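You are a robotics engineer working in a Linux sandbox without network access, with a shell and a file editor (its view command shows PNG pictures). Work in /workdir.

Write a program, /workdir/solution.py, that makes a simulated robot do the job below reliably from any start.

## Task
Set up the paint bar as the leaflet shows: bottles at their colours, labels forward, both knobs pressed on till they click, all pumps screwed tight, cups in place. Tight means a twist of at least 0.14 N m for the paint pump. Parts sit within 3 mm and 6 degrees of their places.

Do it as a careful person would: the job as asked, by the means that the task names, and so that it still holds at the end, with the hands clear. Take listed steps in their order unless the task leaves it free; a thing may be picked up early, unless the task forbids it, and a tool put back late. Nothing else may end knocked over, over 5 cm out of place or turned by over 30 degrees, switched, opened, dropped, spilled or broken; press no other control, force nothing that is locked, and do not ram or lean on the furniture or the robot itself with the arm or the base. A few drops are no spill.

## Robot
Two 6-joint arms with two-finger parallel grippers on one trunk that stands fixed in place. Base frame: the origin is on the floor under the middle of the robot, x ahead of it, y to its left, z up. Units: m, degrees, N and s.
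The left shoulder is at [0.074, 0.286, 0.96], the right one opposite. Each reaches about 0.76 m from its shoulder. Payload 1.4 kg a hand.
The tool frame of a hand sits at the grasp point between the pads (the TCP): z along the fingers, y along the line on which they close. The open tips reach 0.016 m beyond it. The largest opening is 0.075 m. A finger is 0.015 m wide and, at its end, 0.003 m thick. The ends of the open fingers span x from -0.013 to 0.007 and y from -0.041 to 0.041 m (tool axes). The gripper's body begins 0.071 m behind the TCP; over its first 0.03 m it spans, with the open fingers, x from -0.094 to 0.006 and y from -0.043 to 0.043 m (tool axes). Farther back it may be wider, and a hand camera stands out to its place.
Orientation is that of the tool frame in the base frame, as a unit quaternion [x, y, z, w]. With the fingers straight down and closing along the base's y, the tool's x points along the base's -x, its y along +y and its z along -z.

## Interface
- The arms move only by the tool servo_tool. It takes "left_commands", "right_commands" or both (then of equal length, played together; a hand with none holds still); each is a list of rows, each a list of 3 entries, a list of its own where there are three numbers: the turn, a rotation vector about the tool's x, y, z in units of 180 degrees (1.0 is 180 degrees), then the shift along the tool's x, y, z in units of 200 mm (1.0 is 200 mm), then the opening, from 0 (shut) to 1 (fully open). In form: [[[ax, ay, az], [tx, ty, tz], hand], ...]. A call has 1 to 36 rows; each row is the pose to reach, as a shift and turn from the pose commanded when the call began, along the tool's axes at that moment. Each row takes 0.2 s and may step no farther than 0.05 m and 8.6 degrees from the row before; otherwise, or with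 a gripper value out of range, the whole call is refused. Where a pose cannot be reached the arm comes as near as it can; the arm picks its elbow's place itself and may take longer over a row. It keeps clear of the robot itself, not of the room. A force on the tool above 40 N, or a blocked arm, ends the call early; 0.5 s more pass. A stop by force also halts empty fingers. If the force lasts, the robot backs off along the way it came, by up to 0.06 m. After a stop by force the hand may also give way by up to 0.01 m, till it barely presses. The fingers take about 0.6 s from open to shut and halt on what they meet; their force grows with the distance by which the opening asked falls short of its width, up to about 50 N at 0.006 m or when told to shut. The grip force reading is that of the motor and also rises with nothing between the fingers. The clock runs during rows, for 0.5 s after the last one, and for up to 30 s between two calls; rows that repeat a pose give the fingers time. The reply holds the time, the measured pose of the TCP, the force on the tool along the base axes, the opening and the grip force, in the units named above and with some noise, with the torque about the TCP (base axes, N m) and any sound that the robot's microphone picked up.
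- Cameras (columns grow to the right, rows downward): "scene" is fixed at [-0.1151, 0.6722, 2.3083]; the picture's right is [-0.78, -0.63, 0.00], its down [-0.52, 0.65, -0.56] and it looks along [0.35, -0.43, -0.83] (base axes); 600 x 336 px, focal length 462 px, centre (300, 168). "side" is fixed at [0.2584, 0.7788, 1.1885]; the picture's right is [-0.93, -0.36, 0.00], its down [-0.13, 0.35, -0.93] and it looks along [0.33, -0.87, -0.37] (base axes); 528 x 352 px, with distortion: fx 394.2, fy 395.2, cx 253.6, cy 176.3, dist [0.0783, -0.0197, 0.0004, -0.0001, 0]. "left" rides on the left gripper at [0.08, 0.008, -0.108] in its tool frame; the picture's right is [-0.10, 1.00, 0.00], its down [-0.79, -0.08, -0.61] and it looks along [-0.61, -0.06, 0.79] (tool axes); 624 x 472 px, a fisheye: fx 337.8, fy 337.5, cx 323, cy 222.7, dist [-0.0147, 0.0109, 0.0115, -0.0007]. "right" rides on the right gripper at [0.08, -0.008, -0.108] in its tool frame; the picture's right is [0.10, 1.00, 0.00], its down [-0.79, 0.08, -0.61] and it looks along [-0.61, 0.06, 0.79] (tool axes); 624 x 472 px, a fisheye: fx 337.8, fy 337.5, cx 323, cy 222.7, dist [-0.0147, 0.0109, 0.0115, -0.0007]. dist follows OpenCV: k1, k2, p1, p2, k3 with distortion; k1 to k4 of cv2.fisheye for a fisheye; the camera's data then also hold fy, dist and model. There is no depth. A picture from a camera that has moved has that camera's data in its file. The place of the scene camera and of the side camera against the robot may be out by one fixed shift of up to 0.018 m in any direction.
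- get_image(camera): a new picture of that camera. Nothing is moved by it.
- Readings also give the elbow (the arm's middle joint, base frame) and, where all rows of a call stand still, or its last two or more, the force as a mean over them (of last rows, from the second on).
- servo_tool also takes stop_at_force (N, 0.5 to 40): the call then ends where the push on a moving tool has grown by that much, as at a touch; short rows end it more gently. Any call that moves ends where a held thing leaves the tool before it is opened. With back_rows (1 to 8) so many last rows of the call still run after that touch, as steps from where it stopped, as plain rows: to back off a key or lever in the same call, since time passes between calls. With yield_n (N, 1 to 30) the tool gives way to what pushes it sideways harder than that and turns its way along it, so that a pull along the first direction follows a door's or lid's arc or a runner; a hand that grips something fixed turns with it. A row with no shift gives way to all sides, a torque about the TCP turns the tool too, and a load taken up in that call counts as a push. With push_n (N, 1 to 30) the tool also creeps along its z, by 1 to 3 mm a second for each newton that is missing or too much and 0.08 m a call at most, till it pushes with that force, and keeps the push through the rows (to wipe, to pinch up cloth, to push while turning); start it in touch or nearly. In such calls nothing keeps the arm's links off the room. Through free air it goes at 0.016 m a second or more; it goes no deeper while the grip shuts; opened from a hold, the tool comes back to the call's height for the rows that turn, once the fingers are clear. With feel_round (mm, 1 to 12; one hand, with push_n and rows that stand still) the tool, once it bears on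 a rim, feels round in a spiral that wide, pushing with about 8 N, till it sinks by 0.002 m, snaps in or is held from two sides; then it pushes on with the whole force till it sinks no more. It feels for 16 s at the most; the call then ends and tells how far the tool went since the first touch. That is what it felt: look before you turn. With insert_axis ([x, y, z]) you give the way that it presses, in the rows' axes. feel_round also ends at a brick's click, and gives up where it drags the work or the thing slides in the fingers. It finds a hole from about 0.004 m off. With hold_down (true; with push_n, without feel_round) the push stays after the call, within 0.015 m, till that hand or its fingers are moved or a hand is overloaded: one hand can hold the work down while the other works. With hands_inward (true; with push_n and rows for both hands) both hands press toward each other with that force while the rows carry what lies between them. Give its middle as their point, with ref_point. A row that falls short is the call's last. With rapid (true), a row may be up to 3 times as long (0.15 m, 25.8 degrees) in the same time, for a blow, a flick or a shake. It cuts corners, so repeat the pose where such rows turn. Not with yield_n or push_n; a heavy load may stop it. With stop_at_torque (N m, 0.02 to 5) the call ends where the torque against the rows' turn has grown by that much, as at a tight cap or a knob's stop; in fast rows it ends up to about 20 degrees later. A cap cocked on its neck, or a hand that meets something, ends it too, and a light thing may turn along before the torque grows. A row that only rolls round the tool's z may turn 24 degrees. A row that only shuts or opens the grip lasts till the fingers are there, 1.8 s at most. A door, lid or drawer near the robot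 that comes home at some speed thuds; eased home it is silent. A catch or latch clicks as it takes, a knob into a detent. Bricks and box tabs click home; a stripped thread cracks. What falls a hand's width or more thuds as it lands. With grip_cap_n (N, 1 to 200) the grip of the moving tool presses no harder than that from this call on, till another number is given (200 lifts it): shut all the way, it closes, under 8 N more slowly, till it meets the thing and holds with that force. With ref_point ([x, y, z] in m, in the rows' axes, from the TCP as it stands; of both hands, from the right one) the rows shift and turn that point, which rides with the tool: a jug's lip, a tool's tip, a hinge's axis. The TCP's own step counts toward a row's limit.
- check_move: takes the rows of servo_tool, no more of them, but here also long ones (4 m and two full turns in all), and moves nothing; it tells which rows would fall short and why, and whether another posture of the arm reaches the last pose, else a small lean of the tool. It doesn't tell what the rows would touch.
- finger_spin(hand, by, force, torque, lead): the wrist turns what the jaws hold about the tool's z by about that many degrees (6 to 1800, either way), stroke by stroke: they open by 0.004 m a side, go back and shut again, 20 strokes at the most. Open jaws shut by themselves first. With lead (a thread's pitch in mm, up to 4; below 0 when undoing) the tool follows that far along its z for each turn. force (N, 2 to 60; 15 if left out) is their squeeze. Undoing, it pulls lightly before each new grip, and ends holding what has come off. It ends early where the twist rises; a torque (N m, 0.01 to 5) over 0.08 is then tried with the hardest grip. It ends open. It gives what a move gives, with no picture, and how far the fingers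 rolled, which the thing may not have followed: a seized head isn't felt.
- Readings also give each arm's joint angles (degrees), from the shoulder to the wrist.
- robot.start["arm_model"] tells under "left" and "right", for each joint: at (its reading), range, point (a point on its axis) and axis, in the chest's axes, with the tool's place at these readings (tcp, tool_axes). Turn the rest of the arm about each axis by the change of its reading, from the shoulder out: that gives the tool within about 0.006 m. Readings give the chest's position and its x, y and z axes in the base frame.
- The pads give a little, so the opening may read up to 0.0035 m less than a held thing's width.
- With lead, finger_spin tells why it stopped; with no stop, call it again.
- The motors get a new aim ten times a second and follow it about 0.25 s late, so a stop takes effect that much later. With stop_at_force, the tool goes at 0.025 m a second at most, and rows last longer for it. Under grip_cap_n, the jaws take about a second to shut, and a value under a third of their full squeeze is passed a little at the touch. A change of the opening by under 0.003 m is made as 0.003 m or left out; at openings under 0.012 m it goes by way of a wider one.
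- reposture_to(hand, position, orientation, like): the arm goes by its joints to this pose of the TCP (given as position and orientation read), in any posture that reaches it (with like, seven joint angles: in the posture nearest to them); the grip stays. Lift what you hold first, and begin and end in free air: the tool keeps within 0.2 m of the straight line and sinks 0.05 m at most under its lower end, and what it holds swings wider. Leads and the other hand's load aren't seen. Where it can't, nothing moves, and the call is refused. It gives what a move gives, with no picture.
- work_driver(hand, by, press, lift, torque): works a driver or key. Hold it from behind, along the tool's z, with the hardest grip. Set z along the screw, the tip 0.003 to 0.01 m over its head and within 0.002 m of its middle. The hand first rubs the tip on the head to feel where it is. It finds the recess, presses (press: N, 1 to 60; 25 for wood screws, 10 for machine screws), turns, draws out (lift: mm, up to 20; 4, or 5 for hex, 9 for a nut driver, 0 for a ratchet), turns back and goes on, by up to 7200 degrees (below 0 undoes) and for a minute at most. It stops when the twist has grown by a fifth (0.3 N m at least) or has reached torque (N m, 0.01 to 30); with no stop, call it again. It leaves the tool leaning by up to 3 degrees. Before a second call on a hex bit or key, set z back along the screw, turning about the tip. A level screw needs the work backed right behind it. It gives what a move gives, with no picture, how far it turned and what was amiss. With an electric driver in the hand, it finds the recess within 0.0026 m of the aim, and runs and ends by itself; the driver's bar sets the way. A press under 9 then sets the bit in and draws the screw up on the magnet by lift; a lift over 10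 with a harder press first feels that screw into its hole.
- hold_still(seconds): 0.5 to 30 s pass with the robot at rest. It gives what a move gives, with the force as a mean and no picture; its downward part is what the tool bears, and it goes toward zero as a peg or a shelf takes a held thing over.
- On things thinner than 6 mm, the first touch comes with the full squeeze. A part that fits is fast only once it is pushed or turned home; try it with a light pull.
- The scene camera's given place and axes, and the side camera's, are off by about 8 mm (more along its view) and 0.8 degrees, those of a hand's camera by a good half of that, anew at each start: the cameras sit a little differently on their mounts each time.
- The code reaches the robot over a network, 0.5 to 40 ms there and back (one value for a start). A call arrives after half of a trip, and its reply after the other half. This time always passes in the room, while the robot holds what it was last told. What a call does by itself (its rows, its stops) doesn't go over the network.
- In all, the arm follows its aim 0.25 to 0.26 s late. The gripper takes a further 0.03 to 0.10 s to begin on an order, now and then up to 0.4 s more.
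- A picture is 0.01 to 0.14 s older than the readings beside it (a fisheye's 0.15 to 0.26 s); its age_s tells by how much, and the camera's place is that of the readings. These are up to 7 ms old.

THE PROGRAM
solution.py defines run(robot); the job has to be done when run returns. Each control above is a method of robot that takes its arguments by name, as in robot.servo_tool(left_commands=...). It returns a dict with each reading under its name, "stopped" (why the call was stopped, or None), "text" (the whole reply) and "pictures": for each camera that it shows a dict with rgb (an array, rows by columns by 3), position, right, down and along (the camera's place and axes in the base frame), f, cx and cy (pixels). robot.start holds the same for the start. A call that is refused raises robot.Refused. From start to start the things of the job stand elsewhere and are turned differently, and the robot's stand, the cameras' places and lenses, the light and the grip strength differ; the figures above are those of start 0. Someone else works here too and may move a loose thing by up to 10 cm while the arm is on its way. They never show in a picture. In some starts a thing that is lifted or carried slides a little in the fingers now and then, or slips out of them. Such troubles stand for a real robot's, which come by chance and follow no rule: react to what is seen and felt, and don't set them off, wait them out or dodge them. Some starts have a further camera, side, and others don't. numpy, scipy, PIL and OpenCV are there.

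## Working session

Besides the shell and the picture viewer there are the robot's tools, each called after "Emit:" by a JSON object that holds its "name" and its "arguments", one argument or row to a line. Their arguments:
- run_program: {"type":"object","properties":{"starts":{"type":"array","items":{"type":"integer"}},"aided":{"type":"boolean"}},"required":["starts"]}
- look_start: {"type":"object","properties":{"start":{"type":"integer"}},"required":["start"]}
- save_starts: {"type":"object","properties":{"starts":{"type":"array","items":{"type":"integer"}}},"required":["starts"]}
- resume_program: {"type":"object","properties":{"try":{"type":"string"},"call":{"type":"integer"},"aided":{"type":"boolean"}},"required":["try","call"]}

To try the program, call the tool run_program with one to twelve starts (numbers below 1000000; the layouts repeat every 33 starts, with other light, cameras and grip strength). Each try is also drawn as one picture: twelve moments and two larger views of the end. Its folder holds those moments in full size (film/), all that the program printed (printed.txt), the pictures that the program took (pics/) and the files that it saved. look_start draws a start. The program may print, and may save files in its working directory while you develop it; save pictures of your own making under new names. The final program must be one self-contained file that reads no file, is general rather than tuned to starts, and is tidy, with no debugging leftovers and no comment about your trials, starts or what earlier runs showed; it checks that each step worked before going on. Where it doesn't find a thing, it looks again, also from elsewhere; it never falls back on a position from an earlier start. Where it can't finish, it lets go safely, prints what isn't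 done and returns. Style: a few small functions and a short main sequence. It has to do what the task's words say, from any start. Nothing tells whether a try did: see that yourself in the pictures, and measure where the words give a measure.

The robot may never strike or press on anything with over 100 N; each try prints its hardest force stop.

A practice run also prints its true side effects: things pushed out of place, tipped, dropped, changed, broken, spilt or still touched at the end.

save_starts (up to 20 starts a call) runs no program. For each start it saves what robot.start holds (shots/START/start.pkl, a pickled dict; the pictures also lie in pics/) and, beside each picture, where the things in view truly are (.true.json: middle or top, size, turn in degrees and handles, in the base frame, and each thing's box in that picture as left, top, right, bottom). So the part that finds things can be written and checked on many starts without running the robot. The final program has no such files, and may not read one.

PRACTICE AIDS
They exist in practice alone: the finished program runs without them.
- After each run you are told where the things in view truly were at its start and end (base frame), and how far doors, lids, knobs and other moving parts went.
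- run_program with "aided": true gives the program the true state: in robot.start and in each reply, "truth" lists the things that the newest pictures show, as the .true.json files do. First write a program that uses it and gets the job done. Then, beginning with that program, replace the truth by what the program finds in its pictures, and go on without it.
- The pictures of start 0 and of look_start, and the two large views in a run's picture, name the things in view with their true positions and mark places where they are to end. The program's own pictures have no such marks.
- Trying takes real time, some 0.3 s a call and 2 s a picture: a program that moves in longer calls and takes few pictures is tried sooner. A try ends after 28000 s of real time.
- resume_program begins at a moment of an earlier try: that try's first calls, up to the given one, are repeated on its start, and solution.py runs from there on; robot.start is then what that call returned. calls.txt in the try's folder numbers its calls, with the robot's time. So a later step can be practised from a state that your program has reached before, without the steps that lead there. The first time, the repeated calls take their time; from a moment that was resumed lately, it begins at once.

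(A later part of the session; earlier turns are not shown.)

```bash
cd /workdir; ls; wc -l src/*.py w/e2.py w/h.py; cat w/e2.py
```

```text
pics
runs
shots
solution.py
src
start0
w
   12 src/00_head.py
  155 src/10_geometry.py
   39 src/15_paints.py
  163 src/20_shapes.py
   82 src/22_body.py
   31 src/25_kinds.py
  135 src/30_views.py
  111 src/40_belief.py
   88 src/50_finding.py
  141 src/55_arm.py
  238 src/60_world.py
   50 src/65_grips.py
   16 src/68_seats.py
  198 src/70_planning.py
   83 src/75_looking.py
  208 src/80_handling.py
   28 src/90_main.py
   52 w/e2.py
   62 w/h.py
 1892 total
_take = take
def take(world, plan, thing):
    note('take', thing.name, plan.arm.side, 'cost %.1f tilt %.0f w %.0f' % (plan.cost, deg(np.arccos(-(thing.pose @ plan.grip['pose'])[2, 2])), 1e3 * plan.grip['width']), 'signs', thing.signs[:4]); _take(world, plan, thing); note('width %.1f' % (1e3 * plan.arm.width), true_of(world, thing))
def press_home(world, knob, seat):
    plan = min((Plan(c.min(), arm, WORKING_GRIPS['knob'][c.argmin()], None) for arm in world.arms for c in [rate(world, arm, knob, knob.pose[None], WORKING_GRIPS['knob'], 0.01)[0] + WORKING_GRIPS['knob']['cost']]), key=lambda p: p.cost)
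    arm = plan.arm; reach_for(world, plan, knob); close_on(world, plan, knob); T = arm.pose
    for force in (4, 8, 12, 16, 20, 25, 30, 35):
        stopped = arm.glide(pose(T[:3, :3], arm.pose[:3, 3]), 0.008, -UP * force)
        note('press', force, 'sunk %.1f' % (1e3 * (T[2, 3] - arm.pose[2, 3])), stopped, arm.force, [(k, v) for k, v in arm.reply.items() if not k.startswith(('left', 'right', 'chest', 'text', 'pictures', 'truth'))])
        if stopped or 'click' in arm.reply['text']: break
    arm.glide(arm.pose, 0.02, 0 * UP); let_go(world, arm, plan.grip['opening'], world.base); world.look(arm, knob)
def screw(world, pump, seat):
    total = 0
    for stroke in range(7):
        plan = plan_stroke(world, pump, WORKING_GRIPS['pump'], pump.pose @ at(yaw=-rad(np.arange(0, 241, 10))), 0.045)
        if not plan.arm: raise Trouble('no stroke')
        arm = plan.arm; SQUEEZE['pump'] = 12; reach_for(world, plan, pump); close_on(world, plan, pump); SQUEEZE['pump'] = 30
        start = at(*pump.pose[:3, 3]); hold = inv(start) @ arm.pose; note('stroke', arm.side, len(plan.place), 'w %.1f' % (1e3 * arm.width), arm.reply[arm.side + '_grasp_force'], true_of(world, pump)); tight = False
        for k in range(0, len(plan.place) - 1, 3):
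            angles = np.arange(k, min(k + 3, len(plan.place) - 1) + 0.1, 0.5) * 10
            arm.follow(arm.joints.solve(shifted(start, UP * (pump.pose[2, 3] - start[2, 3])) @ at(yaw=-rad(angles[1:])) @ hold), 0.02, -2 * UP); total += angles[-1] - angles[0]
            e = arm.effort(pump.pose[:3, 3]); note('turned', total, 'z %.1f' % (1e3 * (pump.pose[2, 3] - start[2, 3])), 'twist %.2f' % -e[2], 'F', e[3:], 'ft', arm.reply[arm.side + '_ft_torque'])
            if -e[2] > 0.2 and tight: break
            tight = -e[2] > 0.2
        arm.glide(arm.pose, 0.02, 0 * UP); let_go(world, arm, plan.grip['opening'], world.base); arm.glide(shifted(arm.pose, 0.01 * UP)); pump.signs *= 0; world.look(arm, pump); note('spout', np.argmax(pump.signs) * 10, pump.signs.max()); pump.orient()
        if tight: break
    say('screwed', total, end=' ') if 0 else note('screwed', total)
def do_seat(world, seat, k):
    loose = [x for x in world.named(seat.name) if not x.parent]
    if not loose: raise Trouble('no ' + seat.name)
    thing = min(loose, key=lambda x: x.pose[0, 3] - 2 * x.pose[2, 3]); plan = fetch(world, thing, seat); arm = plan.arm; n = SPY.n
    watcher = insert(world, plan, seat); world.look(watcher, world.base, thing); note('down', true_of(world, thing))
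    let_go(world, arm, plan.grip['opening'], world.base); world.look(watcher, world.base, thing); say(SPY.n - n, (true_of(world, thing) or '')[:58]); note(true_of(world, thing))
    if seat.name in ('knob', 'pump'):
        save(world, f'{seat.name}{k}in'); {'knob': press_home, 'pump': screw}[seat.name](world, thing, seat); note('after', true_of(world, thing))
def attempt(world, step, *a):
    for k in range(3):
        try:
            if k: recover(world); note('recovered', [(n, k.number - len(world.named(n))) for n, k in KINDS.items() if len(world.named(n)) < k.number])
            return step(world, *a) or True
        except Trouble as e: say('TROUBLE', SPY.n, e); save(world, f'trouble{SPY.n}')
def run(robot):
    world = begin(robot)
    if not world.things:
        survey(world); save(world, 'survey')
        say('missing', [(n, k.number - len(world.named(n))) for n, k in KINDS.items() if len(world.named(n)) < k.number])
    if not attempt(world, place_base): return
    save(world, 'base'); note('base', 1e3 * world.base.pose[:3, 3], '%.1f' % deg(heading(world.base.pose)))
    for k, seat in enumerate(SEATS):
        if k in (8, 9, 10, 13, 14, 15) or any(x.parent and norm((inv(world.base.pose) @ x.pose - seat.poses[0])[:2, 3]) < 0.02 for x in world.named(seat.name)): continue
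        if not attempt(world, do_seat, seat, k): return
        save(world, f'{seat.name}{k}')
```

```bash
cd /workdir; cat src/55_arm.py src/80_handling.py src/90_main.py
```

```text
# ---------------------------------------------------------------- driving an arm

WIDEST = 0.075


class Trouble(Exception):
    """A step went wrong; it may be tried again."""


def read_tool(reply, side):
    return pose(Rotation.from_quat(reply[side + "_orientation"]).as_matrix(), reply[side + "_position"])


def read_camera(picture):
    return pose(np.transpose([picture["right"], picture["down"], picture["along"]]), picture["position"])


# The joints are springs (N m per radian) with friction: each trails its order by a slack that builds up over a short way.
STIFFNESS = np.array([80, 80, 75, 10.5, 10, 10])
SLACK, SLACK_WAY = rad([0.24, 0.55, 0.45, 0.42, 0.32, 0.34]), rad([0.25, 0.08, 0.07, 0.11, 0.19, 0.15])


def trail(slack, move):
    full = SLACK * np.sign(move)
    return full + (slack - full) * np.exp(-abs(move) / SLACK_WAY)


class Arm:
    """Poses are true poses in the room; q are joint angles as the arm reads them.
    The order last given is q plus the slack, the flex under the load's weight and the press, and a trim."""

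    def __init__(self, robot, belief, side):
        self.robot, self.side, self.load, self.opening, self.tables = robot, side, None, WIDEST, []
        reading = read_tool(robot.start, side)
        self.mount = inv(reading) @ read_camera(robot.start["pictures"][side])
        self.joints = Joints(belief, side, inverse(side, reading))
        self.camera = Frame(belief, self.joints, self.mount, spread(0.3, 4))
        self.order, self.slack, self.trim = self.joints.q, np.zeros(6), np.zeros(6)
        self.read(robot.start)

    @property
    def pose(self):
        return self.joints.pose

    def read(self, reply):
        self.reply, self.width = reply, reply[self.side + "_width"]
        self.force = np.array(reply.get(self.side + "_mean force", reply[self.side + "_contact_force"]))
        self.joints.stand_at(inverse(self.side, read_tool(reply, self.side)))
        return reply.get("stopped")

    def balls(self, q=None, width=None):
        q, width = self.joints.q if q is None else q, self.width if width is None else width
        centres, radii = arm_balls(self.side, q + self.joints.bias, width)
        return apply(self.joints.foot, centres), radii

    def flex(self, qs, push=None, spot=None):
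        """How far the orders must lead the joints to bear the load, and to push with a force at a spot of the tool."""
        axes, points, tools = chain(self.side, qs)
        middle = apply(self.load.local, self.load.shape.centre) if self.load else np.zeros(3)
        forces = [(middle, UP * self.load.kind.weight if self.load else 0 * UP), (middle if spot is None else spot, 0 * UP if push is None else push)]
        return sum(np.cross(axes, apply(tools, where)[..., None, :] - points) @ force for where, force in forces) / STIFFNESS

    def effort(self, point):
        """The torque about a point and the force that the joints' springs put on what the hand touches."""
        q = self.joints.q
        return np.linalg.solve(jacobian(self.side, q, point).T, STIFFNESS * (self.order - q - self.slack - self.trim - self.flex(q)))

    def play(self, orders, **options):
        """Runs one row for each order. Gives why it was stopped, if it was."""
        steps = inv(forward(self.side, self.order)) @ forward(self.side, orders)
        rows = [[(rotvec(step) / np.pi).tolist(), (step[:3, 3] / 0.2).tolist(), self.opening / WIDEST] for step in steps]
        self.order = orders[-1]
        return self.read(self.robot.servo_tool(**{self.side + "_commands": rows}, **options))

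    def pause(self, rows=1, **options):
        return self.play([self.order] * rows, **options)

    def follow(self, path, pace=0.04, push=None, spot=None, **options):
        """Goes along a dense path, at most the pace (m) a row, starting and stopping gently.
        With a push (N) it is in touch with something; else it goes through free air."""
        if joint_room(path).min() < min(-rad(1.5), joint_room(self.joints.q) - 0.01):
            raise Trouble(f"the {self.side} arm cannot reach")
        while len(path):
            slacks = [self.slack]
            for move in np.diff(np.r_[[self.joints.q], path], axis=0):
                slacks.append(trail(slacks[-1], move))
            orders = np.r_[[self.order], path + slacks[1:] + self.flex(path, push, spot) + self.trim]
            steps = gap(*forward(self.side, [orders[:-1], orders[1:]]))
            way = np.r_[0, np.cumsum(np.maximum(norm(steps[:, :3], axis=1) / min(rad(8), 4 * pace), norm(steps[:, 3:], axis=1) / pace) + 1e-9)]
            end = max(np.searchsorted(way, 22, "right") - 1, 1)
            time = np.linspace(0, 1, min(int(1.3 * way[end]) + 2, 35))[1:]
            marks = way[end] * (time - 0.3 * np.sin(2 * np.pi * time) / (2 * np.pi))
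            stopped = self.play(np.transpose([np.interp(np.r_[marks, way[end]], way, joint) for joint in orders.T]), **options)
            self.slack = slacks[end]
            if stopped:
                self.order = self.joints.q + self.slack + self.flex(self.joints.q) + self.trim
                return stopped
            if push is None:
                self.learn(path[end - 1] - self.joints.q)
            path = path[end:]

    def learn(self, short):
        """Puts down what a move through free air fell short by to slack, then to trim, and the rest to a misjudged order."""
        slack = np.clip(self.slack + 0.77 * short, -SLACK, SLACK)
        trim, bound = self.trim + short + self.slack - slack, SLACK + 0.4 * abs(self.flex(self.joints.q))
        self.slack, self.trim = slack, np.clip(trim, -bound, bound)
        self.order = self.order + self.trim - trim

    def line(self, T):
        """The path on which the tool goes straight to a pose."""
        step = gap(self.pose, T)
        return self.joints.solve(between(self.pose, T, np.linspace(0, 1, int(100 * norm(step[3:]) + 30 * norm(step[:3])) + 2)[1:]))

    def glide(self, T, pace=0.02, push=None, spot=None, **options):
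        return self.follow(self.line(T), pace, push, spot, **options)

    def settle(self, aim, within=0.001, tries=4, point=(0, 0, 0)):
        """Nudges the tool till this point of it stands where the pose puts it; the height matters less."""
        for _ in range(tries):
            if norm((apply(aim, point) - apply(self.pose, point)) * (1, 1, 0.4)) + 0.02 * norm(gap(self.pose, aim)[:3]) < within:
                break
            self.glide(aim)

    def grip(self, opening, force=200):
        self.opening = np.clip(opening, 0, WIDEST)
        self.pause(grip_cap_n=force)

    def snap(self, picture=None):
        """A view of the hand's camera."""
        if picture is None:
            self.pause()
            picture = self.robot.get_image(camera=self.side)["pictures"][self.side]
            self.joints.stand_at(inverse(self.side, read_camera(picture) @ inv(self.mount)))
        view = View(picture, self.width, self.camera.local)
        if len(self.tables) < 9:
            self.tables.append(table_colour(view.rgb))
        view.arm, view.q, view.lag, view.camera = self, self.joints.q, self.joints.lag, self.camera.pose
        view.table = np.median(self.tables, 0)
        return view


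# ---------------------------------------------------------------- taking and putting

SQUEEZE = {"cup": 8, "pump": 30}


def reach_for(world, plan, thing):
    """Brings the open fingers round the thing, guided by the hand's camera."""
    arm, planned = plan.arm, thing.pose
    park(world, world.other(arm))
    arm.grip(plan.grip["opening"])
    travel(world, arm, arm.joints.solve(planned @ plan.grip["pose"] @ BACK_OFF))
    for back_off in (0.02, 0.0):
        world.look(arm, thing)
        if thing.missed or norm(gap(planned, thing.pose)[3:]) > 0.015:
            raise Trouble(f"the {thing.name} is not where it was")
        arm.settle(thing.pose @ plan.grip["pose"] @ at(z=-back_off), 0.0015, 2)


def close_on(world, plan, thing):
    """Shuts the fingers; the thing then rides on the hand."""
    arm = plan.arm
    arm.grip(0, SQUEEZE.get(thing.name, 200))
    if not -0.005 < arm.width - plan.grip["width"] < 0.004:
        let_go(world, arm, plan.grip["opening"])
        raise Trouble(f"the fingers missed the {thing.name}")
    off_centre = (inv(arm.pose) @ thing.pose @ plan.grip["pose"])[1, 3]
    thing.put(arm.joints, shifted(thing.pose, -off_centre * arm.pose[:3, 1]), thing.play(2) + spread(1, 1))
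    arm.load, arm.held_width = thing, arm.width


def let_go(world, arm, opening, parent=None):
    thing, arm.load = arm.load, None
    if thing:
        thing.put(parent, thing.pose, thing.play(2))
    arm.grip(opening)
    arm.glide(arm.pose @ BACK_OFF)


def take(world, plan, thing):
    reach_for(world, plan, thing)
    lift = pick_lift(thing)
    close_on(world, plan, thing)
    plan.arm.glide(shifted(plan.arm.pose, UP * lift))
    world.look(plan.arm, thing)


def set_down(world, arm, place, opening):
    travel(world, arm, arm.joints.solve(shifted(place, UP * 0.03) @ inv(arm.load.local)))
    world.look(arm, arm.load)
    arm.glide(shifted(place, UP * 0.005) @ inv(arm.load.local))
    arm.glide(place @ inv(arm.load.local), 0.006, -UP * (arm.load.kind.weight + 0.5))
    let_go(world, arm, opening)


def fetch(world, thing, seat):
    """Takes the thing with a grip that can seat it, laying it down on the way if need be. Gives the plan."""
    for _ in range(4):
        if len(thing.doubtful_faces) or thing.name in ("knob", "pump"):
            examine(world, thing)
        plan, final = plan_move(world, thing, world.base.pose @ seat.poses, seat.depth + HOVER)
        if not plan.arm:
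            raise Trouble(f"there is no way to take the {thing.name}")
        place = inv(world.base.pose) @ plan.place
        take(world, plan, thing)
        if final:
            return plan._replace(place=place)
        set_down(world, plan.arm, plan.place, plan.grip["opening"])
    raise Trouble(f"there is no way to seat the {thing.name}")


# ---------------------------------------------------------------- seating

HOVER = 0.012


def over(world, arm, place, height, beside=(0, 0)):
    """The tool's pose that holds the load this high over its place on the base."""
    return world.base.pose @ shifted(place, (*beside, height)) @ inv(arm.load.local)


def height_over(world, thing, place):
    return (inv(world.base.pose) @ thing.pose)[2, 3] - place[2, 3]


def line_up(world, arm, place, height):
    """Holds the load this high over its place, as both cameras see it."""
    world.belief.loosen(arm.load, arm.load.play(1.5))
    world.belief.loosen(world.base, world.base.play(0.7))
    for _ in range(3):
        arm.settle(over(world, arm, place, height), 0.002, 2)
        for eye in (arm, world.other(arm)):
            world.look(eye, world.base, arm.load)
        step = gap(arm.pose, over(world, arm, place, height))
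        if norm(step[3:]) + 0.1 * norm(step[:3]) < 0.004:
            break


def hook_in(world, arm, place, seat):
    """Tips the load so that one corner dips into the seat, and draws it into the seat's corner, twisting a little."""
    corner, way = place[:3, 3] + (*seat.corner, 0), np.sign(seat.corner)
    spot, rim = apply(arm.load.local @ inv(place), corner), seat.depth

    def tipped(twist):
        turn = Rotation.from_rotvec([-0.002 / seat.corner[1], 0.002 / seat.corner[0], twist * 0.0008 / seat.corner[0]])
        return at(*corner) @ pose(turn.as_matrix()) @ at(*-corner) @ place

    arm.settle(over(world, arm, tipped(0), rim + 0.003, -0.0025 * way), 0.0012, 3, spot)
    arm.glide(over(world, arm, tipped(0), rim - 0.005, -0.0025 * way), 0.004, -UP, spot)
    for twist in (0, 1, -1, 2, -2):
        arm.glide(over(world, arm, tipped(twist), rim - 0.007), 0.004, world.base.pose[:3, :3] @ (*way, -1), spot)
        sunk = rim - (apply(inv(world.base.pose) @ arm.pose, spot) - corner)[2]
        note('hook', twist, 'sunk %.1f' % (1e3 * sunk), 1e3 * (apply(inv(world.base.pose) @ arm.pose, spot) - corner))
        if sunk > 0.0065:
            return True
    return rim < 0.008


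# Where to try beside the spot at which a seat is seen.
PECKS = [(0, 0)] + [radius * np.array([np.cos(angle), np.sin(angle)]) for radius in (0.0015, 0.003) for angle in rad([0, 180, 90, 270]) + 300 * radius]


def peck_in(world, arm, place, seat):
    """Dips the load's foot into its seat; where it lands on the rim, it tries beside."""
    spot, rim = apply(arm.load.local, (0, 0, seat.foot)), seat.depth
    for beside in PECKS:
        arm.settle(over(world, arm, place, rim + 0.003, beside), 0.0007, 4, spot)
        arm.glide(over(world, arm, place, rim - 0.007, beside), 0.004, -0.5 * UP, spot)
        note('peck', 1e3 * np.array(beside), 'sunk %.1f' % (1e3 * (rim - height_over(world, arm.load, place))))
        if height_over(world, arm.load, place) < rim - 0.004:
            return True
        arm.glide(over(world, arm, place, rim + 0.004, beside))
    return False


def insert(world, plan, seat):
    """Brings the load over its seat and lowers it in, under the other hand's eye."""
    arm, place, thing = plan.arm, plan.place, plan.arm.load
    travel(world, arm, arm.joints.solve(over(world, arm, place, seat.depth + HOVER)))
    low = over(world, arm, place, 0)
    points = apply(thing.pose, thing.shape.skin)
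    watcher = watch(world, arm, points, np.array([low, low @ BACK_OFF]))
    for _ in range(3):
        line_up(world, arm, place, seat.depth + 0.006)
        if (hook_in if seat.corner else peck_in)(world, arm, place, seat):
            arm.glide(over(world, arm, place, 0), 0.006, -UP * (thing.kind.weight + 1))
            return watcher
        arm.glide(over(world, arm, place, seat.depth + 0.006))
    raise Trouble(f"the {thing.name} does not go into its seat")


# ---------------------------------------------------------------- the base

CARRY = 0.028


def base_goal(world):
    """Near the robot, midway between the trays, with its front towards the robot."""
    trays = [tray.pose[1, 3] for tray in world.named("left tray", "right tray")]
    return at(max(world.edge + 0.085, 0.40), np.mean(trays) if len(trays) == 2 else world.base.pose[1, 3], TABLE, -np.pi / 2)


def base_way(start, goal, turn):
    """The poses of the base as it is drawn to the goal's place and then turned by this angle, just off the table."""
    shift = (goal - start)[:3, 3] * (1, 1, 0)
    drawn = shifted(start, np.linspace(0 * shift, shift, int(100 * norm(shift)) + 2) + UP * CARRY)
    return np.r_[drawn, drawn[-1] @ at(yaw=np.linspace(0, turn, int(12 * abs(turn)) + 2)[1:])]


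def clear_site(world):
    """Lays aside the parts that are where the base is to stand."""
    site = [(BASE, base_goal(world))]
    for thing in world.named(*PARTS):
        if not thing.parent and clearance(site, apply(thing.pose, thing.shape.skin)).min() < 0.012:
            plan = min(plans(world, thing, free_places(world, thing, site), 0.03, False), key=lambda plan: plan.cost, default=NO_PLAN)
            if not plan.arm:
                raise Trouble(f"there is no room for the {thing.name}")
            take(world, plan, thing)
            set_down(world, plan.arm, plan.place, plan.grip["opening"])


def place_base(world):
    """Sets the base where both arms can work on it."""
    base = world.base
    for _ in range(8):
        goal = base_goal(world)
        turn = wrap(heading(goal) - heading(base.pose))
        if norm((goal - base.pose)[:2, 3]) < 0.02 and abs(turn) < rad(7):
            return
        clear_site(world)
        ways = [base_way(base.pose, goal, each) for each in (turn, turn - np.sign(turn) * 2 * np.pi)]
        plan = min((plan_stroke(world, base, GRIPS["base"], way, CARRY) for way in ways), key=lambda plan: plan.cost)
        if not plan.arm:
            raise Trouble("the base is out of reach")
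        arm = plan.arm
        reach_for(world, plan, base)
        close_on(world, plan, base)
        arm.settle(shifted(arm.pose, UP * CARRY), 0.003, 2)
        world.look(arm, base)
        note('base lean %.1f z %.1f' % (deg(lean(base.pose)), 1e3 * base.pose[2, 3]))
        arm.follow(arm.joints.solve(plan.place @ inv(base.local)), 0.02)
        place = shifted(plan.place[-1], -UP * CARRY)
        arm.glide(place @ inv(base.local), 0.008)
        arm.glide(place @ inv(base.local), 0.008, -UP * base.kind.weight)
        let_go(world, arm, plan.grip["opening"])
        base.put(None, at(*base.pose[:2, 3], TABLE, heading(base.pose)), base.play(4))
        world.look(arm, base)


# ---------------------------------------------------------------- when something has gone wrong

def held(arm):
    """The grip with which the arm has its load now."""
    return np.array([(inv(arm.load.local), arm.width, min(arm.width + 0.016, WIDEST), 0, False)], GRIP)


def lay_aside(world, arm):
    """Frees a hand: what it holds goes to the handiest free place."""
    thing, grip = arm.load, held(arm)
    world.look(arm, thing)
    if arm.width < arm.held_width - 0.003 or thing.missed:
        thing.lost = True
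        return let_go(world, arm, grip["opening"][0])
    places = free_places(world, thing, count=400)
    costs = rate(world, arm, thing, places, grip, 0.03)[:, 0]
    if not np.isfinite(costs).any():
        raise Trouble(f"there is no room for the {thing.name}")
    set_down(world, arm, places[costs.argmin()], grip["opening"][0])


def recover(world):
    for arm in world.arms:
        if arm.load:
            lay_aside(world, arm)
    survey(world)
```

Emit:
{"name": "run_program", "arguments": {
  "starts": [4,11,17],
  "aided": true
}}

```text
start 4: the program ran to its end; ended at 919 s after 672 calls; force stops 0; side effects: pb knob0 is still touched; picture: runs/015_start4/film.png
truly, at the start (base frame, m): paint bar base middle [0.576, 0.02, 0.816], turned -88.0 degrees; white paint bottle middle [0.625, 0.325, 0.814], turned -85.0 degrees; portion cup middle [0.48, 0.424, 0.762], turned -151.0 degrees; yellow paint bottle middle [0.535, 0.325, 0.814], turned -94.0 degrees; portion cup middle [0.466, 0.322, 0.762], turned 21.0 degrees; red paint bottle middle [0.723, 0.358, 0.808], turned 98.0 degrees; portion cup middle [0.39, 0.413, 0.762], turned -90.0 degrees; blue paint bottle middle [0.563, 0.442, 0.814], turned -42.0 degrees; portion cup middle [0.361, 0.326, 0.762], turned 119.0 degrees; neck plate middle [0.511, -0.198, 0.758], turned 0.0 degrees; cup rail middle [0.51, 0.237, 0.754], turned 0.0 degrees; paint pump middle [0.404, -0.391, 0.761], turned 148.0 degrees; paint pump middle [0.497, -0.307, 0.761], turned -3.0 degrees; paint pump middle [0.548, -0.392, 0.761], turned 91.0 degrees; paint pump middle [0.713, -0.345, 0.755], turned -17.0 degrees; post knob middle [0.387, -0.247, 0.755], turned -119.0 degrees
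truly, at the end (base frame, m): paint bar base middle [0.426, 0.021, 0.816], turned -85.0 degrees; white paint bottle middle [0.449, 0.122, 0.816], turned -86.0 degrees; portion cup middle [0.48, 0.424, 0.762], turned -151.0 degrees; yellow paint bottle middle [0.454, 0.056, 0.816], turned -86.0 degrees; portion cup middle [0.466, 0.322, 0.762], turned 21.0 degrees; red paint bottle middle [0.46, -0.01, 0.816], turned -86.0 degrees; portion cup middle [0.39, 0.413, 0.762], turned -90.0 degrees; blue paint bottle middle [0.465, -0.075, 0.816], turned -85.0 degrees; portion cup middle [0.361, 0.326, 0.762], turned 119.0 degrees; neck plate middle [0.457, 0.023, 0.861], turned 95.0 degrees; cup rail middle [0.51, 0.237, 0.754], turned 0.0 degrees; paint pump middle [0.404, -0.391, 0.761], turned 148.0 degrees; paint pump middle [0.497, -0.307, 0.761], turned -3.0 degrees; paint pump middle [0.548, -0.393, 0.761], turned 91.0 degrees; paint pump middle [0.713, -0.345, 0.755], turned -17.0 degrees; post knob middle [0.479, -0.238, 0.876], turned 152.0 degrees
[survey 52] missing [('pump', 1)]
TROUBLE 67 the left arm cannot reach
[trouble67 67] [base 130] 27 white true [-98.6  31.7  76. ] yaw -1 tilt 0 z [0.748, 0.8
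[white0 170] TROUBLE 239 the yellow does not go into its seat
[trouble239 239] TROUBLE 379 the yellow does not go into its seat
[trouble379 379] 24 yellow true [-32.4  30.9  76. ] yaw -1 tilt 0 z [0.748, 0.
[yellow1 481] 32 red true [33.8 30.2 76. ] yaw -1 tilt 0 z [0.748, 0.884] |
[red2 551] 23 blue true [99.  30.5 76. ] yaw 0 tilt 0 z [0.748, 0.884] |
[blue3 591] 35 plate true [  0.7  31.1 121. ] yaw -180 tilt 0 z [0.857, 0
[plate4 641] TROUBLE 668 the left arm was stopped on its way (stopped in row 7 (left hand): the arm was blocked; the commanded pose is now the measured one)
[trouble668 668] TROUBLE 670 there is no room for the knob
[trouble670 670] TROUBLE 672 there is no room for the knob
[trouble672 672]

start 11: the program ran to its end; ended at 1053 s after 801 calls; force stops 0; side effects: none; picture: runs/015_start11/film.png
truly, at the start (base frame, m): paint bar base middle [0.48, 0.024, 0.816], turned -92.0 degrees; white paint bottle middle [0.582, 0.366, 0.814], turned -102.0 degrees; portion cup middle [0.4, 0.404, 0.762], turned -130.0 degrees; yellow paint bottle middle [0.485, 0.325, 0.814], turned -94.0 degrees; portion cup middle [0.41, 0.333, 0.762], turned -90.0 degrees; red paint bottle middle [0.657, 0.421, 0.808], turned -103.0 degrees; portion cup middle [0.34, 0.413, 0.762], turned -90.0 degrees; blue paint bottle middle [0.485, 0.413, 0.814], turned -96.0 degrees; portion cup middle [0.34, 0.333, 0.762], turned -90.0 degrees; neck plate middle [0.47, -0.201, 0.758], turned -4.0 degrees; cup rail middle [0.46, 0.237, 0.754], turned 0.0 degrees; paint pump middle [0.34, -0.392, 0.761], turned 105.0 degrees; paint pump middle [0.422, -0.332, 0.761], turned -105.0 degrees; paint pump middle [0.5, -0.365, 0.823], turned -4.0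 degrees; paint pump middle [0.572, -0.37, 0.823], turned -4.0 degrees; post knob middle [0.318, -0.236, 0.755], turned 81.0 degrees
truly, at the end (base frame, m): paint bar base middle [0.413, 0.016, 0.816], turned -90.0 degrees; white paint bottle middle [0.444, 0.114, 0.816], turned -91.0 degrees; portion cup middle [0.4, 0.404, 0.762], turned -130.0 degrees; yellow paint bottle middle [0.444, 0.049, 0.816], turned -90.0 degrees; portion cup middle [0.41, 0.333, 0.762], turned -90.0 degrees; red paint bottle middle [0.444, -0.017, 0.816], turned -90.0 degrees; portion cup middle [0.342, 0.412, 0.762], turned -93.0 degrees; blue paint bottle middle [0.444, -0.083, 0.816], turned -90.0 degrees; portion cup middle [0.386, 0.26, 0.762], turned -90.0 degrees; neck plate middle [0.445, 0.016, 0.861], turned 90.0 degrees; cup rail middle [0.385, 0.017, 0.769], turned 90.0 degrees; paint pump middle [0.34, -0.392, 0.761], turned 105.0 degrees; paint pump middle [0.422, -0.332, 0.761], turned -105.0 degrees; paint pump middle [0.45, 0.115, 0.842], turned 95.0 degrees; paint pump middle [0.572, -0.37, 0.823], turned -4.0 degrees; post knob middle [0.444, 0.159, 0.881], turned 165.0 degrees
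[survey 52] missing []
[base 74] 24 white true [-98.  31.  76.] yaw 0 tilt 0 z [0.748, 0.884] 
[white0 112] 43 yellow true [-33.  31.  76.] yaw 0 tilt 0 z [0.748, 0.884]
[yellow1 170] 22 red true [33. 32. 76.] yaw 0 tilt 0 z [0.748, 0.884] | min
[red2 209] 24 blue true [99. 31. 76.] yaw 0 tilt 0 z [0.748, 0.884] | mi
[blue3 250] 23 plate true [  0.  31. 121.] yaw -180 tilt 0 z [0.857, 0.86
[plate4 288] 23 knob true [-142.   31.  142.] yaw -102 tilt 0 z [0.867, 0.
[knob5in 329] [knob5 354] 46 knob true [-143.   31.  141.] yaw -105 tilt 0 z [0.866, 0.
[knob6in 448] [knob6 473] 20 pump true [-98.  36. 108.] yaw -175 tilt 0 z [0.777, 0.92]
[pump7in 512] [pump7 630] 21 rail true [ -1. -28.  29.] yaw -180 tilt 1 z [0.758, 0.78]
[rail11 665] TROUBLE 679 the fingers missed the cup
[trouble679 679] TROUBLE 736 the cup is not where it was
[trouble736 736] TROUBLE 801 the fingers missed the cup
[trouble801 801]

start 17: the program ran to its end; ended at 376 s after 294 calls; force stops 0; side effects: pb blue is still touched; picture: runs/015_start17/film.png
truly, at the start (base frame, m): paint bar base middle [0.528, -0.029, 0.816], turned -97.0 degrees; white paint bottle middle [0.625, 0.275, 0.814], turned -85.0 degrees; portion cup middle [0.46, 0.363, 0.762], turned -90.0 degrees; yellow paint bottle middle [0.535, 0.275, 0.814], turned -94.0 degrees; portion cup middle [0.46, 0.283, 0.762], turned -90.0 degrees; red paint bottle middle [0.713, 0.315, 0.808], turned -65.0 degrees; portion cup middle [0.396, 0.34, 0.762], turned -151.0 degrees; blue paint bottle middle [0.526, 0.388, 0.814], turned 12.0 degrees; portion cup middle [0.39, 0.283, 0.762], turned -90.0 degrees; neck plate middle [0.511, -0.248, 0.758], turned 0.0 degrees; cup rail middle [0.51, 0.187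, 0.754], turned 0.0 degrees; paint pump middle [0.379, -0.385, 0.758], turned -151.0 degrees; paint pump middle [0.479, -0.41, 0.823], turned 0.0 degrees; paint pump middle [0.551, -0.41, 0.823], turned 0.0 degrees; paint pump middle [0.678, -0.428, 0.759], turned 83.0 degrees; post knob middle [0.405, -0.317, 0.761], turned -90.0 degrees
truly, at the end (base frame, m): paint bar base middle [0.398, -0.031, 0.816], turned -90.0 degrees; white paint bottle middle [0.43, 0.068, 0.816], turned -91.0 degrees; portion cup middle [0.46, 0.363, 0.762], turned -90.0 degrees; yellow paint bottle middle [0.43, 0.002, 0.816], turned -91.0 degrees; portion cup middle [0.46, 0.283, 0.762], turned -90.0 degrees; red paint bottle middle [0.429, -0.064, 0.816], turned -90.0 degrees; portion cup middle [0.396, 0.34, 0.762], turned -151.0 degrees; blue paint bottle middle [0.444, -0.121, 0.858], turned -90.0 degrees; portion cup middle [0.39, 0.283, 0.762], turned -90.0 degrees; neck plate middle [0.511, -0.248, 0.758], turned 0.0 degrees; cup rail middle [0.51, 0.187, 0.754], turned 0.0 degrees; paint pump middle [0.379, -0.385, 0.758], turned -151.0 degrees; paint pump middle [0.479, -0.41, 0.823], turned 0.0 degrees; paint pump middle [0.551, -0.41, 0.823], turned 0.0 degrees; paint pump middle [0.678, -0.428, 0.759], turned 83.0 degrees; post knob middle [0.405, -0.317, 0.761], turned -90.0 degrees
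[survey 52] missing [('pump', 1)]
[base 73] 29 white true [-99.  32.  76.] yaw -1 tilt 0 z [0.748, 0.884]
[white0 119] 22 yellow true [-33.  32.  76.] yaw -1 tilt 0 z [0.748, 0.884
[yellow1 158] 34 red true [33. 31. 76.] yaw 0 tilt 0 z [0.748, 0.884] | min
[red2 208] TROUBLE 290 the blue does not go into its seat
[trouble290 290] TROUBLE 292 the left arm finds no free way
[trouble292 292] TROUBLE 294 the left arm finds no free way
[trouble294 294]
```

```bash
cd /workdir; cat w/lg.sh; cat w/h.py; W=170 bash w/lg.sh 015 11 250 670
```

```text
#!/bin/bash
# lg.sh run start from to
awk -v a=$3 -v b=$4 '{if ($1+0>0) n=$1+0; if (n>=a && n<=b) print}' /workdir/runs/$(printf %03d $1)_start$2/log.txt | grep -v "rows=1  p" | grep -v " pic " | sed "s/servo_ //; s/left joints allow.*//; s/right joints allow.*//; s/ M=\[[^]]*\]/${M:+&}/; s/stop_at_force/saf/; s/  */ /g" | cut -c1-${W:-190}


# ---- dev harness
import os, pickle, time, sys, traceback
np.set_printoptions(suppress=True, linewidth=170, precision=1)
for _v in list(globals().values()):
    if isinstance(_v, type) and _v.__module__ == '<run_path>': _v.__module__ = 'sol'
START = int(os.getcwd().split('start')[-1].split('_')[0])
class Spy:
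    def __init__(s, robot, n=0): s.r, s.start, s.n, s.t, s.truth, s.f = robot, robot.start, n, robot.start.get('t', 0), robot.start.get('truth', []), open('log.txt', 'w')
    def __getattr__(s, name):
        def call(**k):
            r = getattr(s.r, name)(**k); s.n += 1; s.t = r.get('t', s.t); s.last = r
            if r.get('truth'): s.truth = r['truth']
            side = 'left' if 'left_commands' in k or k.get('hand') == 'left' else 'right'
            if name == 'get_image': s.f.write(f"{s.n} pic {k['camera']}\n")
            else:
                extra = ' '.join(l for l in r['text'].split('\n') if l and not l.startswith(('left', 'right', 'chest', 't:', 'truth', '{', ' ', 'stopped')))[:400]
                s.f.write(f"{s.n} t={s.t:.1f} {name[:6]} {side[0]} rows={len(k.get(side + '_commands', []))} {({a: b for a, b in k.items() if 'commands' not in a}) or ''} p={1e3 * np.array(r[side + '_position'])} F={r[side + '_contact_force']} M={r[side + '_ft_torque']} w={1e3 * r[side + '_width']:.1f} {(r.get('stopped') or '')[:70]} {extra}\n")
            s.f.flush(); return r
        return call
def say(*a):
    print(*a); SPY.f.write('## ' + ' '.join(map(str, a)) + '\n')
def note(*a): SPY.f.write('#  ' + ' '.join(map(str, a)) + '\n')
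def save(world, tag):
    for a in world.arms: a.robot = None
    pickle.dump((world, SPY.n), open(f'ck_{tag}.pkl', 'wb'))
    for a in world.arms: a.robot = SPY
    pickle.dump(FR, open('fr.pkl', 'wb')); note(f'[{tag}] call {SPY.n} t={SPY.t:.0f} cpu={time.process_time():.0f}'); print(f'[{tag} {SPY.n}]', end=' ')
def begin(robot):
    """A fresh world, or the one saved at the moment that is resumed (named in /workdir/w/resume.txt)."""
    global SPY
    if robot.start.get('t', 0) < 1:
        SPY = Spy(robot); return World(SPY)
    class U(pickle.Unpickler):
        def find_class(s, m, n): return globals()[n] if n in globals() and not m.startswith(('numpy', 'scipy')) else super().find_class(m, n)
    world, n = U(open(dict(l.split() for l in open('/workdir/w/resume.txt'))[str(START)], 'rb')).load(); SPY = Spy(robot, n)
    for a in world.arms: a.robot = SPY
    for t in world.known: t.kind = KINDS[t.name]; t.shape = t.kind.shape
    return world
def true_of(world, thing):
    """The truth entry nearest to a thing, and the belief's error against the base (mm, base axes)."""
    B = [t for t in SPY.truth if 'base' in t['name']]
    m = [t for t in SPY.truth if thing.name in t['name'] and (thing.name != 'cup' or 'rail' not in t['name'])]
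    if not B or not m: return None
    TB = at(*B[0]['centre'][:2], B[0]['foot_top_z'][0], rad(B[0]['yaw'])); mine = apply(inv(world.base.pose), thing.middle)
    t = min(m, key=lambda t: norm(apply(inv(TB), np.array(t['centre'])) - mine)); c = apply(inv(TB), np.array(t['centre']))
    return f"{thing.name} true {1e3 * c} yaw {wrap(t['yaw'] - B[0]['yaw'], 360):.0f} tilt {t['tilt']} z {t['foot_top_z']} | mine {1e3 * mine} yaw {deg(heading(inv(world.base.pose) @ thing.pose)):.1f} tilt {deg(lean(thing.pose)):.1f}"
_match, _look, FOUND = World.match, World.look, []
def _m(self, view, thing, slips=(0,)):
    global VIEW; VIEW = view; before = thing.pose; f = _match(self, view, thing, slips); FOUND.append((thing, f, before)); return f
def _l(self, arm, *things):
    FOUND.clear(); state = pickle.dumps([(t.name, t.pose, self.belief.doubt(t.slope(t.pose[:3, 3]) - arm.camera.slope(t.pose[:3, 3]))) for t in self.things]); r = _look(self, arm, *things); v = VIEW
    pickle.dump((v.rgb, v.free, v.dist, v.focal, v.middle, v.table, v.camera, [(t.name, t.pose) for t in self.things], state, [(b.centres, b.radii) for b, _ in v.screens], arm.pose, arm.width), open(f'v_{SPY.n}.pkl', 'wb'))
    note('look', SPY.n, arm.side[0], ' '.join('%s %.2f/%d%s(%.0f)' % (t.name[:3], f.support, f.count, '' if t.proved_by(f) else '!', 1e3 * norm(gap(b, f.pose)[3:])) for t, f, b in FOUND if f.count and (t in things or t.missed)))
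    return r
World.match, World.look = _m, _l
_follow, FR = Arm.follow, []
def _f(self, path, *a, **k):
    q0, o0 = self.joints.q, self.order; r = _follow(self, path, *a, **k); push = k.get('push', a[1] if len(a) > 1 else None); FR.append((self.side, q0, o0, path, self.order, self.joints.q, self.load and (self.load.name, self.load.local), push, r)); T = forward(self.side, path[-1]); g = gap(T, forward(self.side, self.joints.q))
    SPY.f.seek(SPY.f.tell() - 1); SPY.f.write(f" err={1e3 * g[3:]} {deg(norm(g[:3])):.1f} trim={deg(self.trim)} {'' if push is None else 'P%s' % push}\n"); return r
Arm.follow = _fawk: fatal: cannot open file `/workdir/runs/013_start11/log.txt' for reading: No such file or directory
```

View /workdir/runs/015_start11/film.png

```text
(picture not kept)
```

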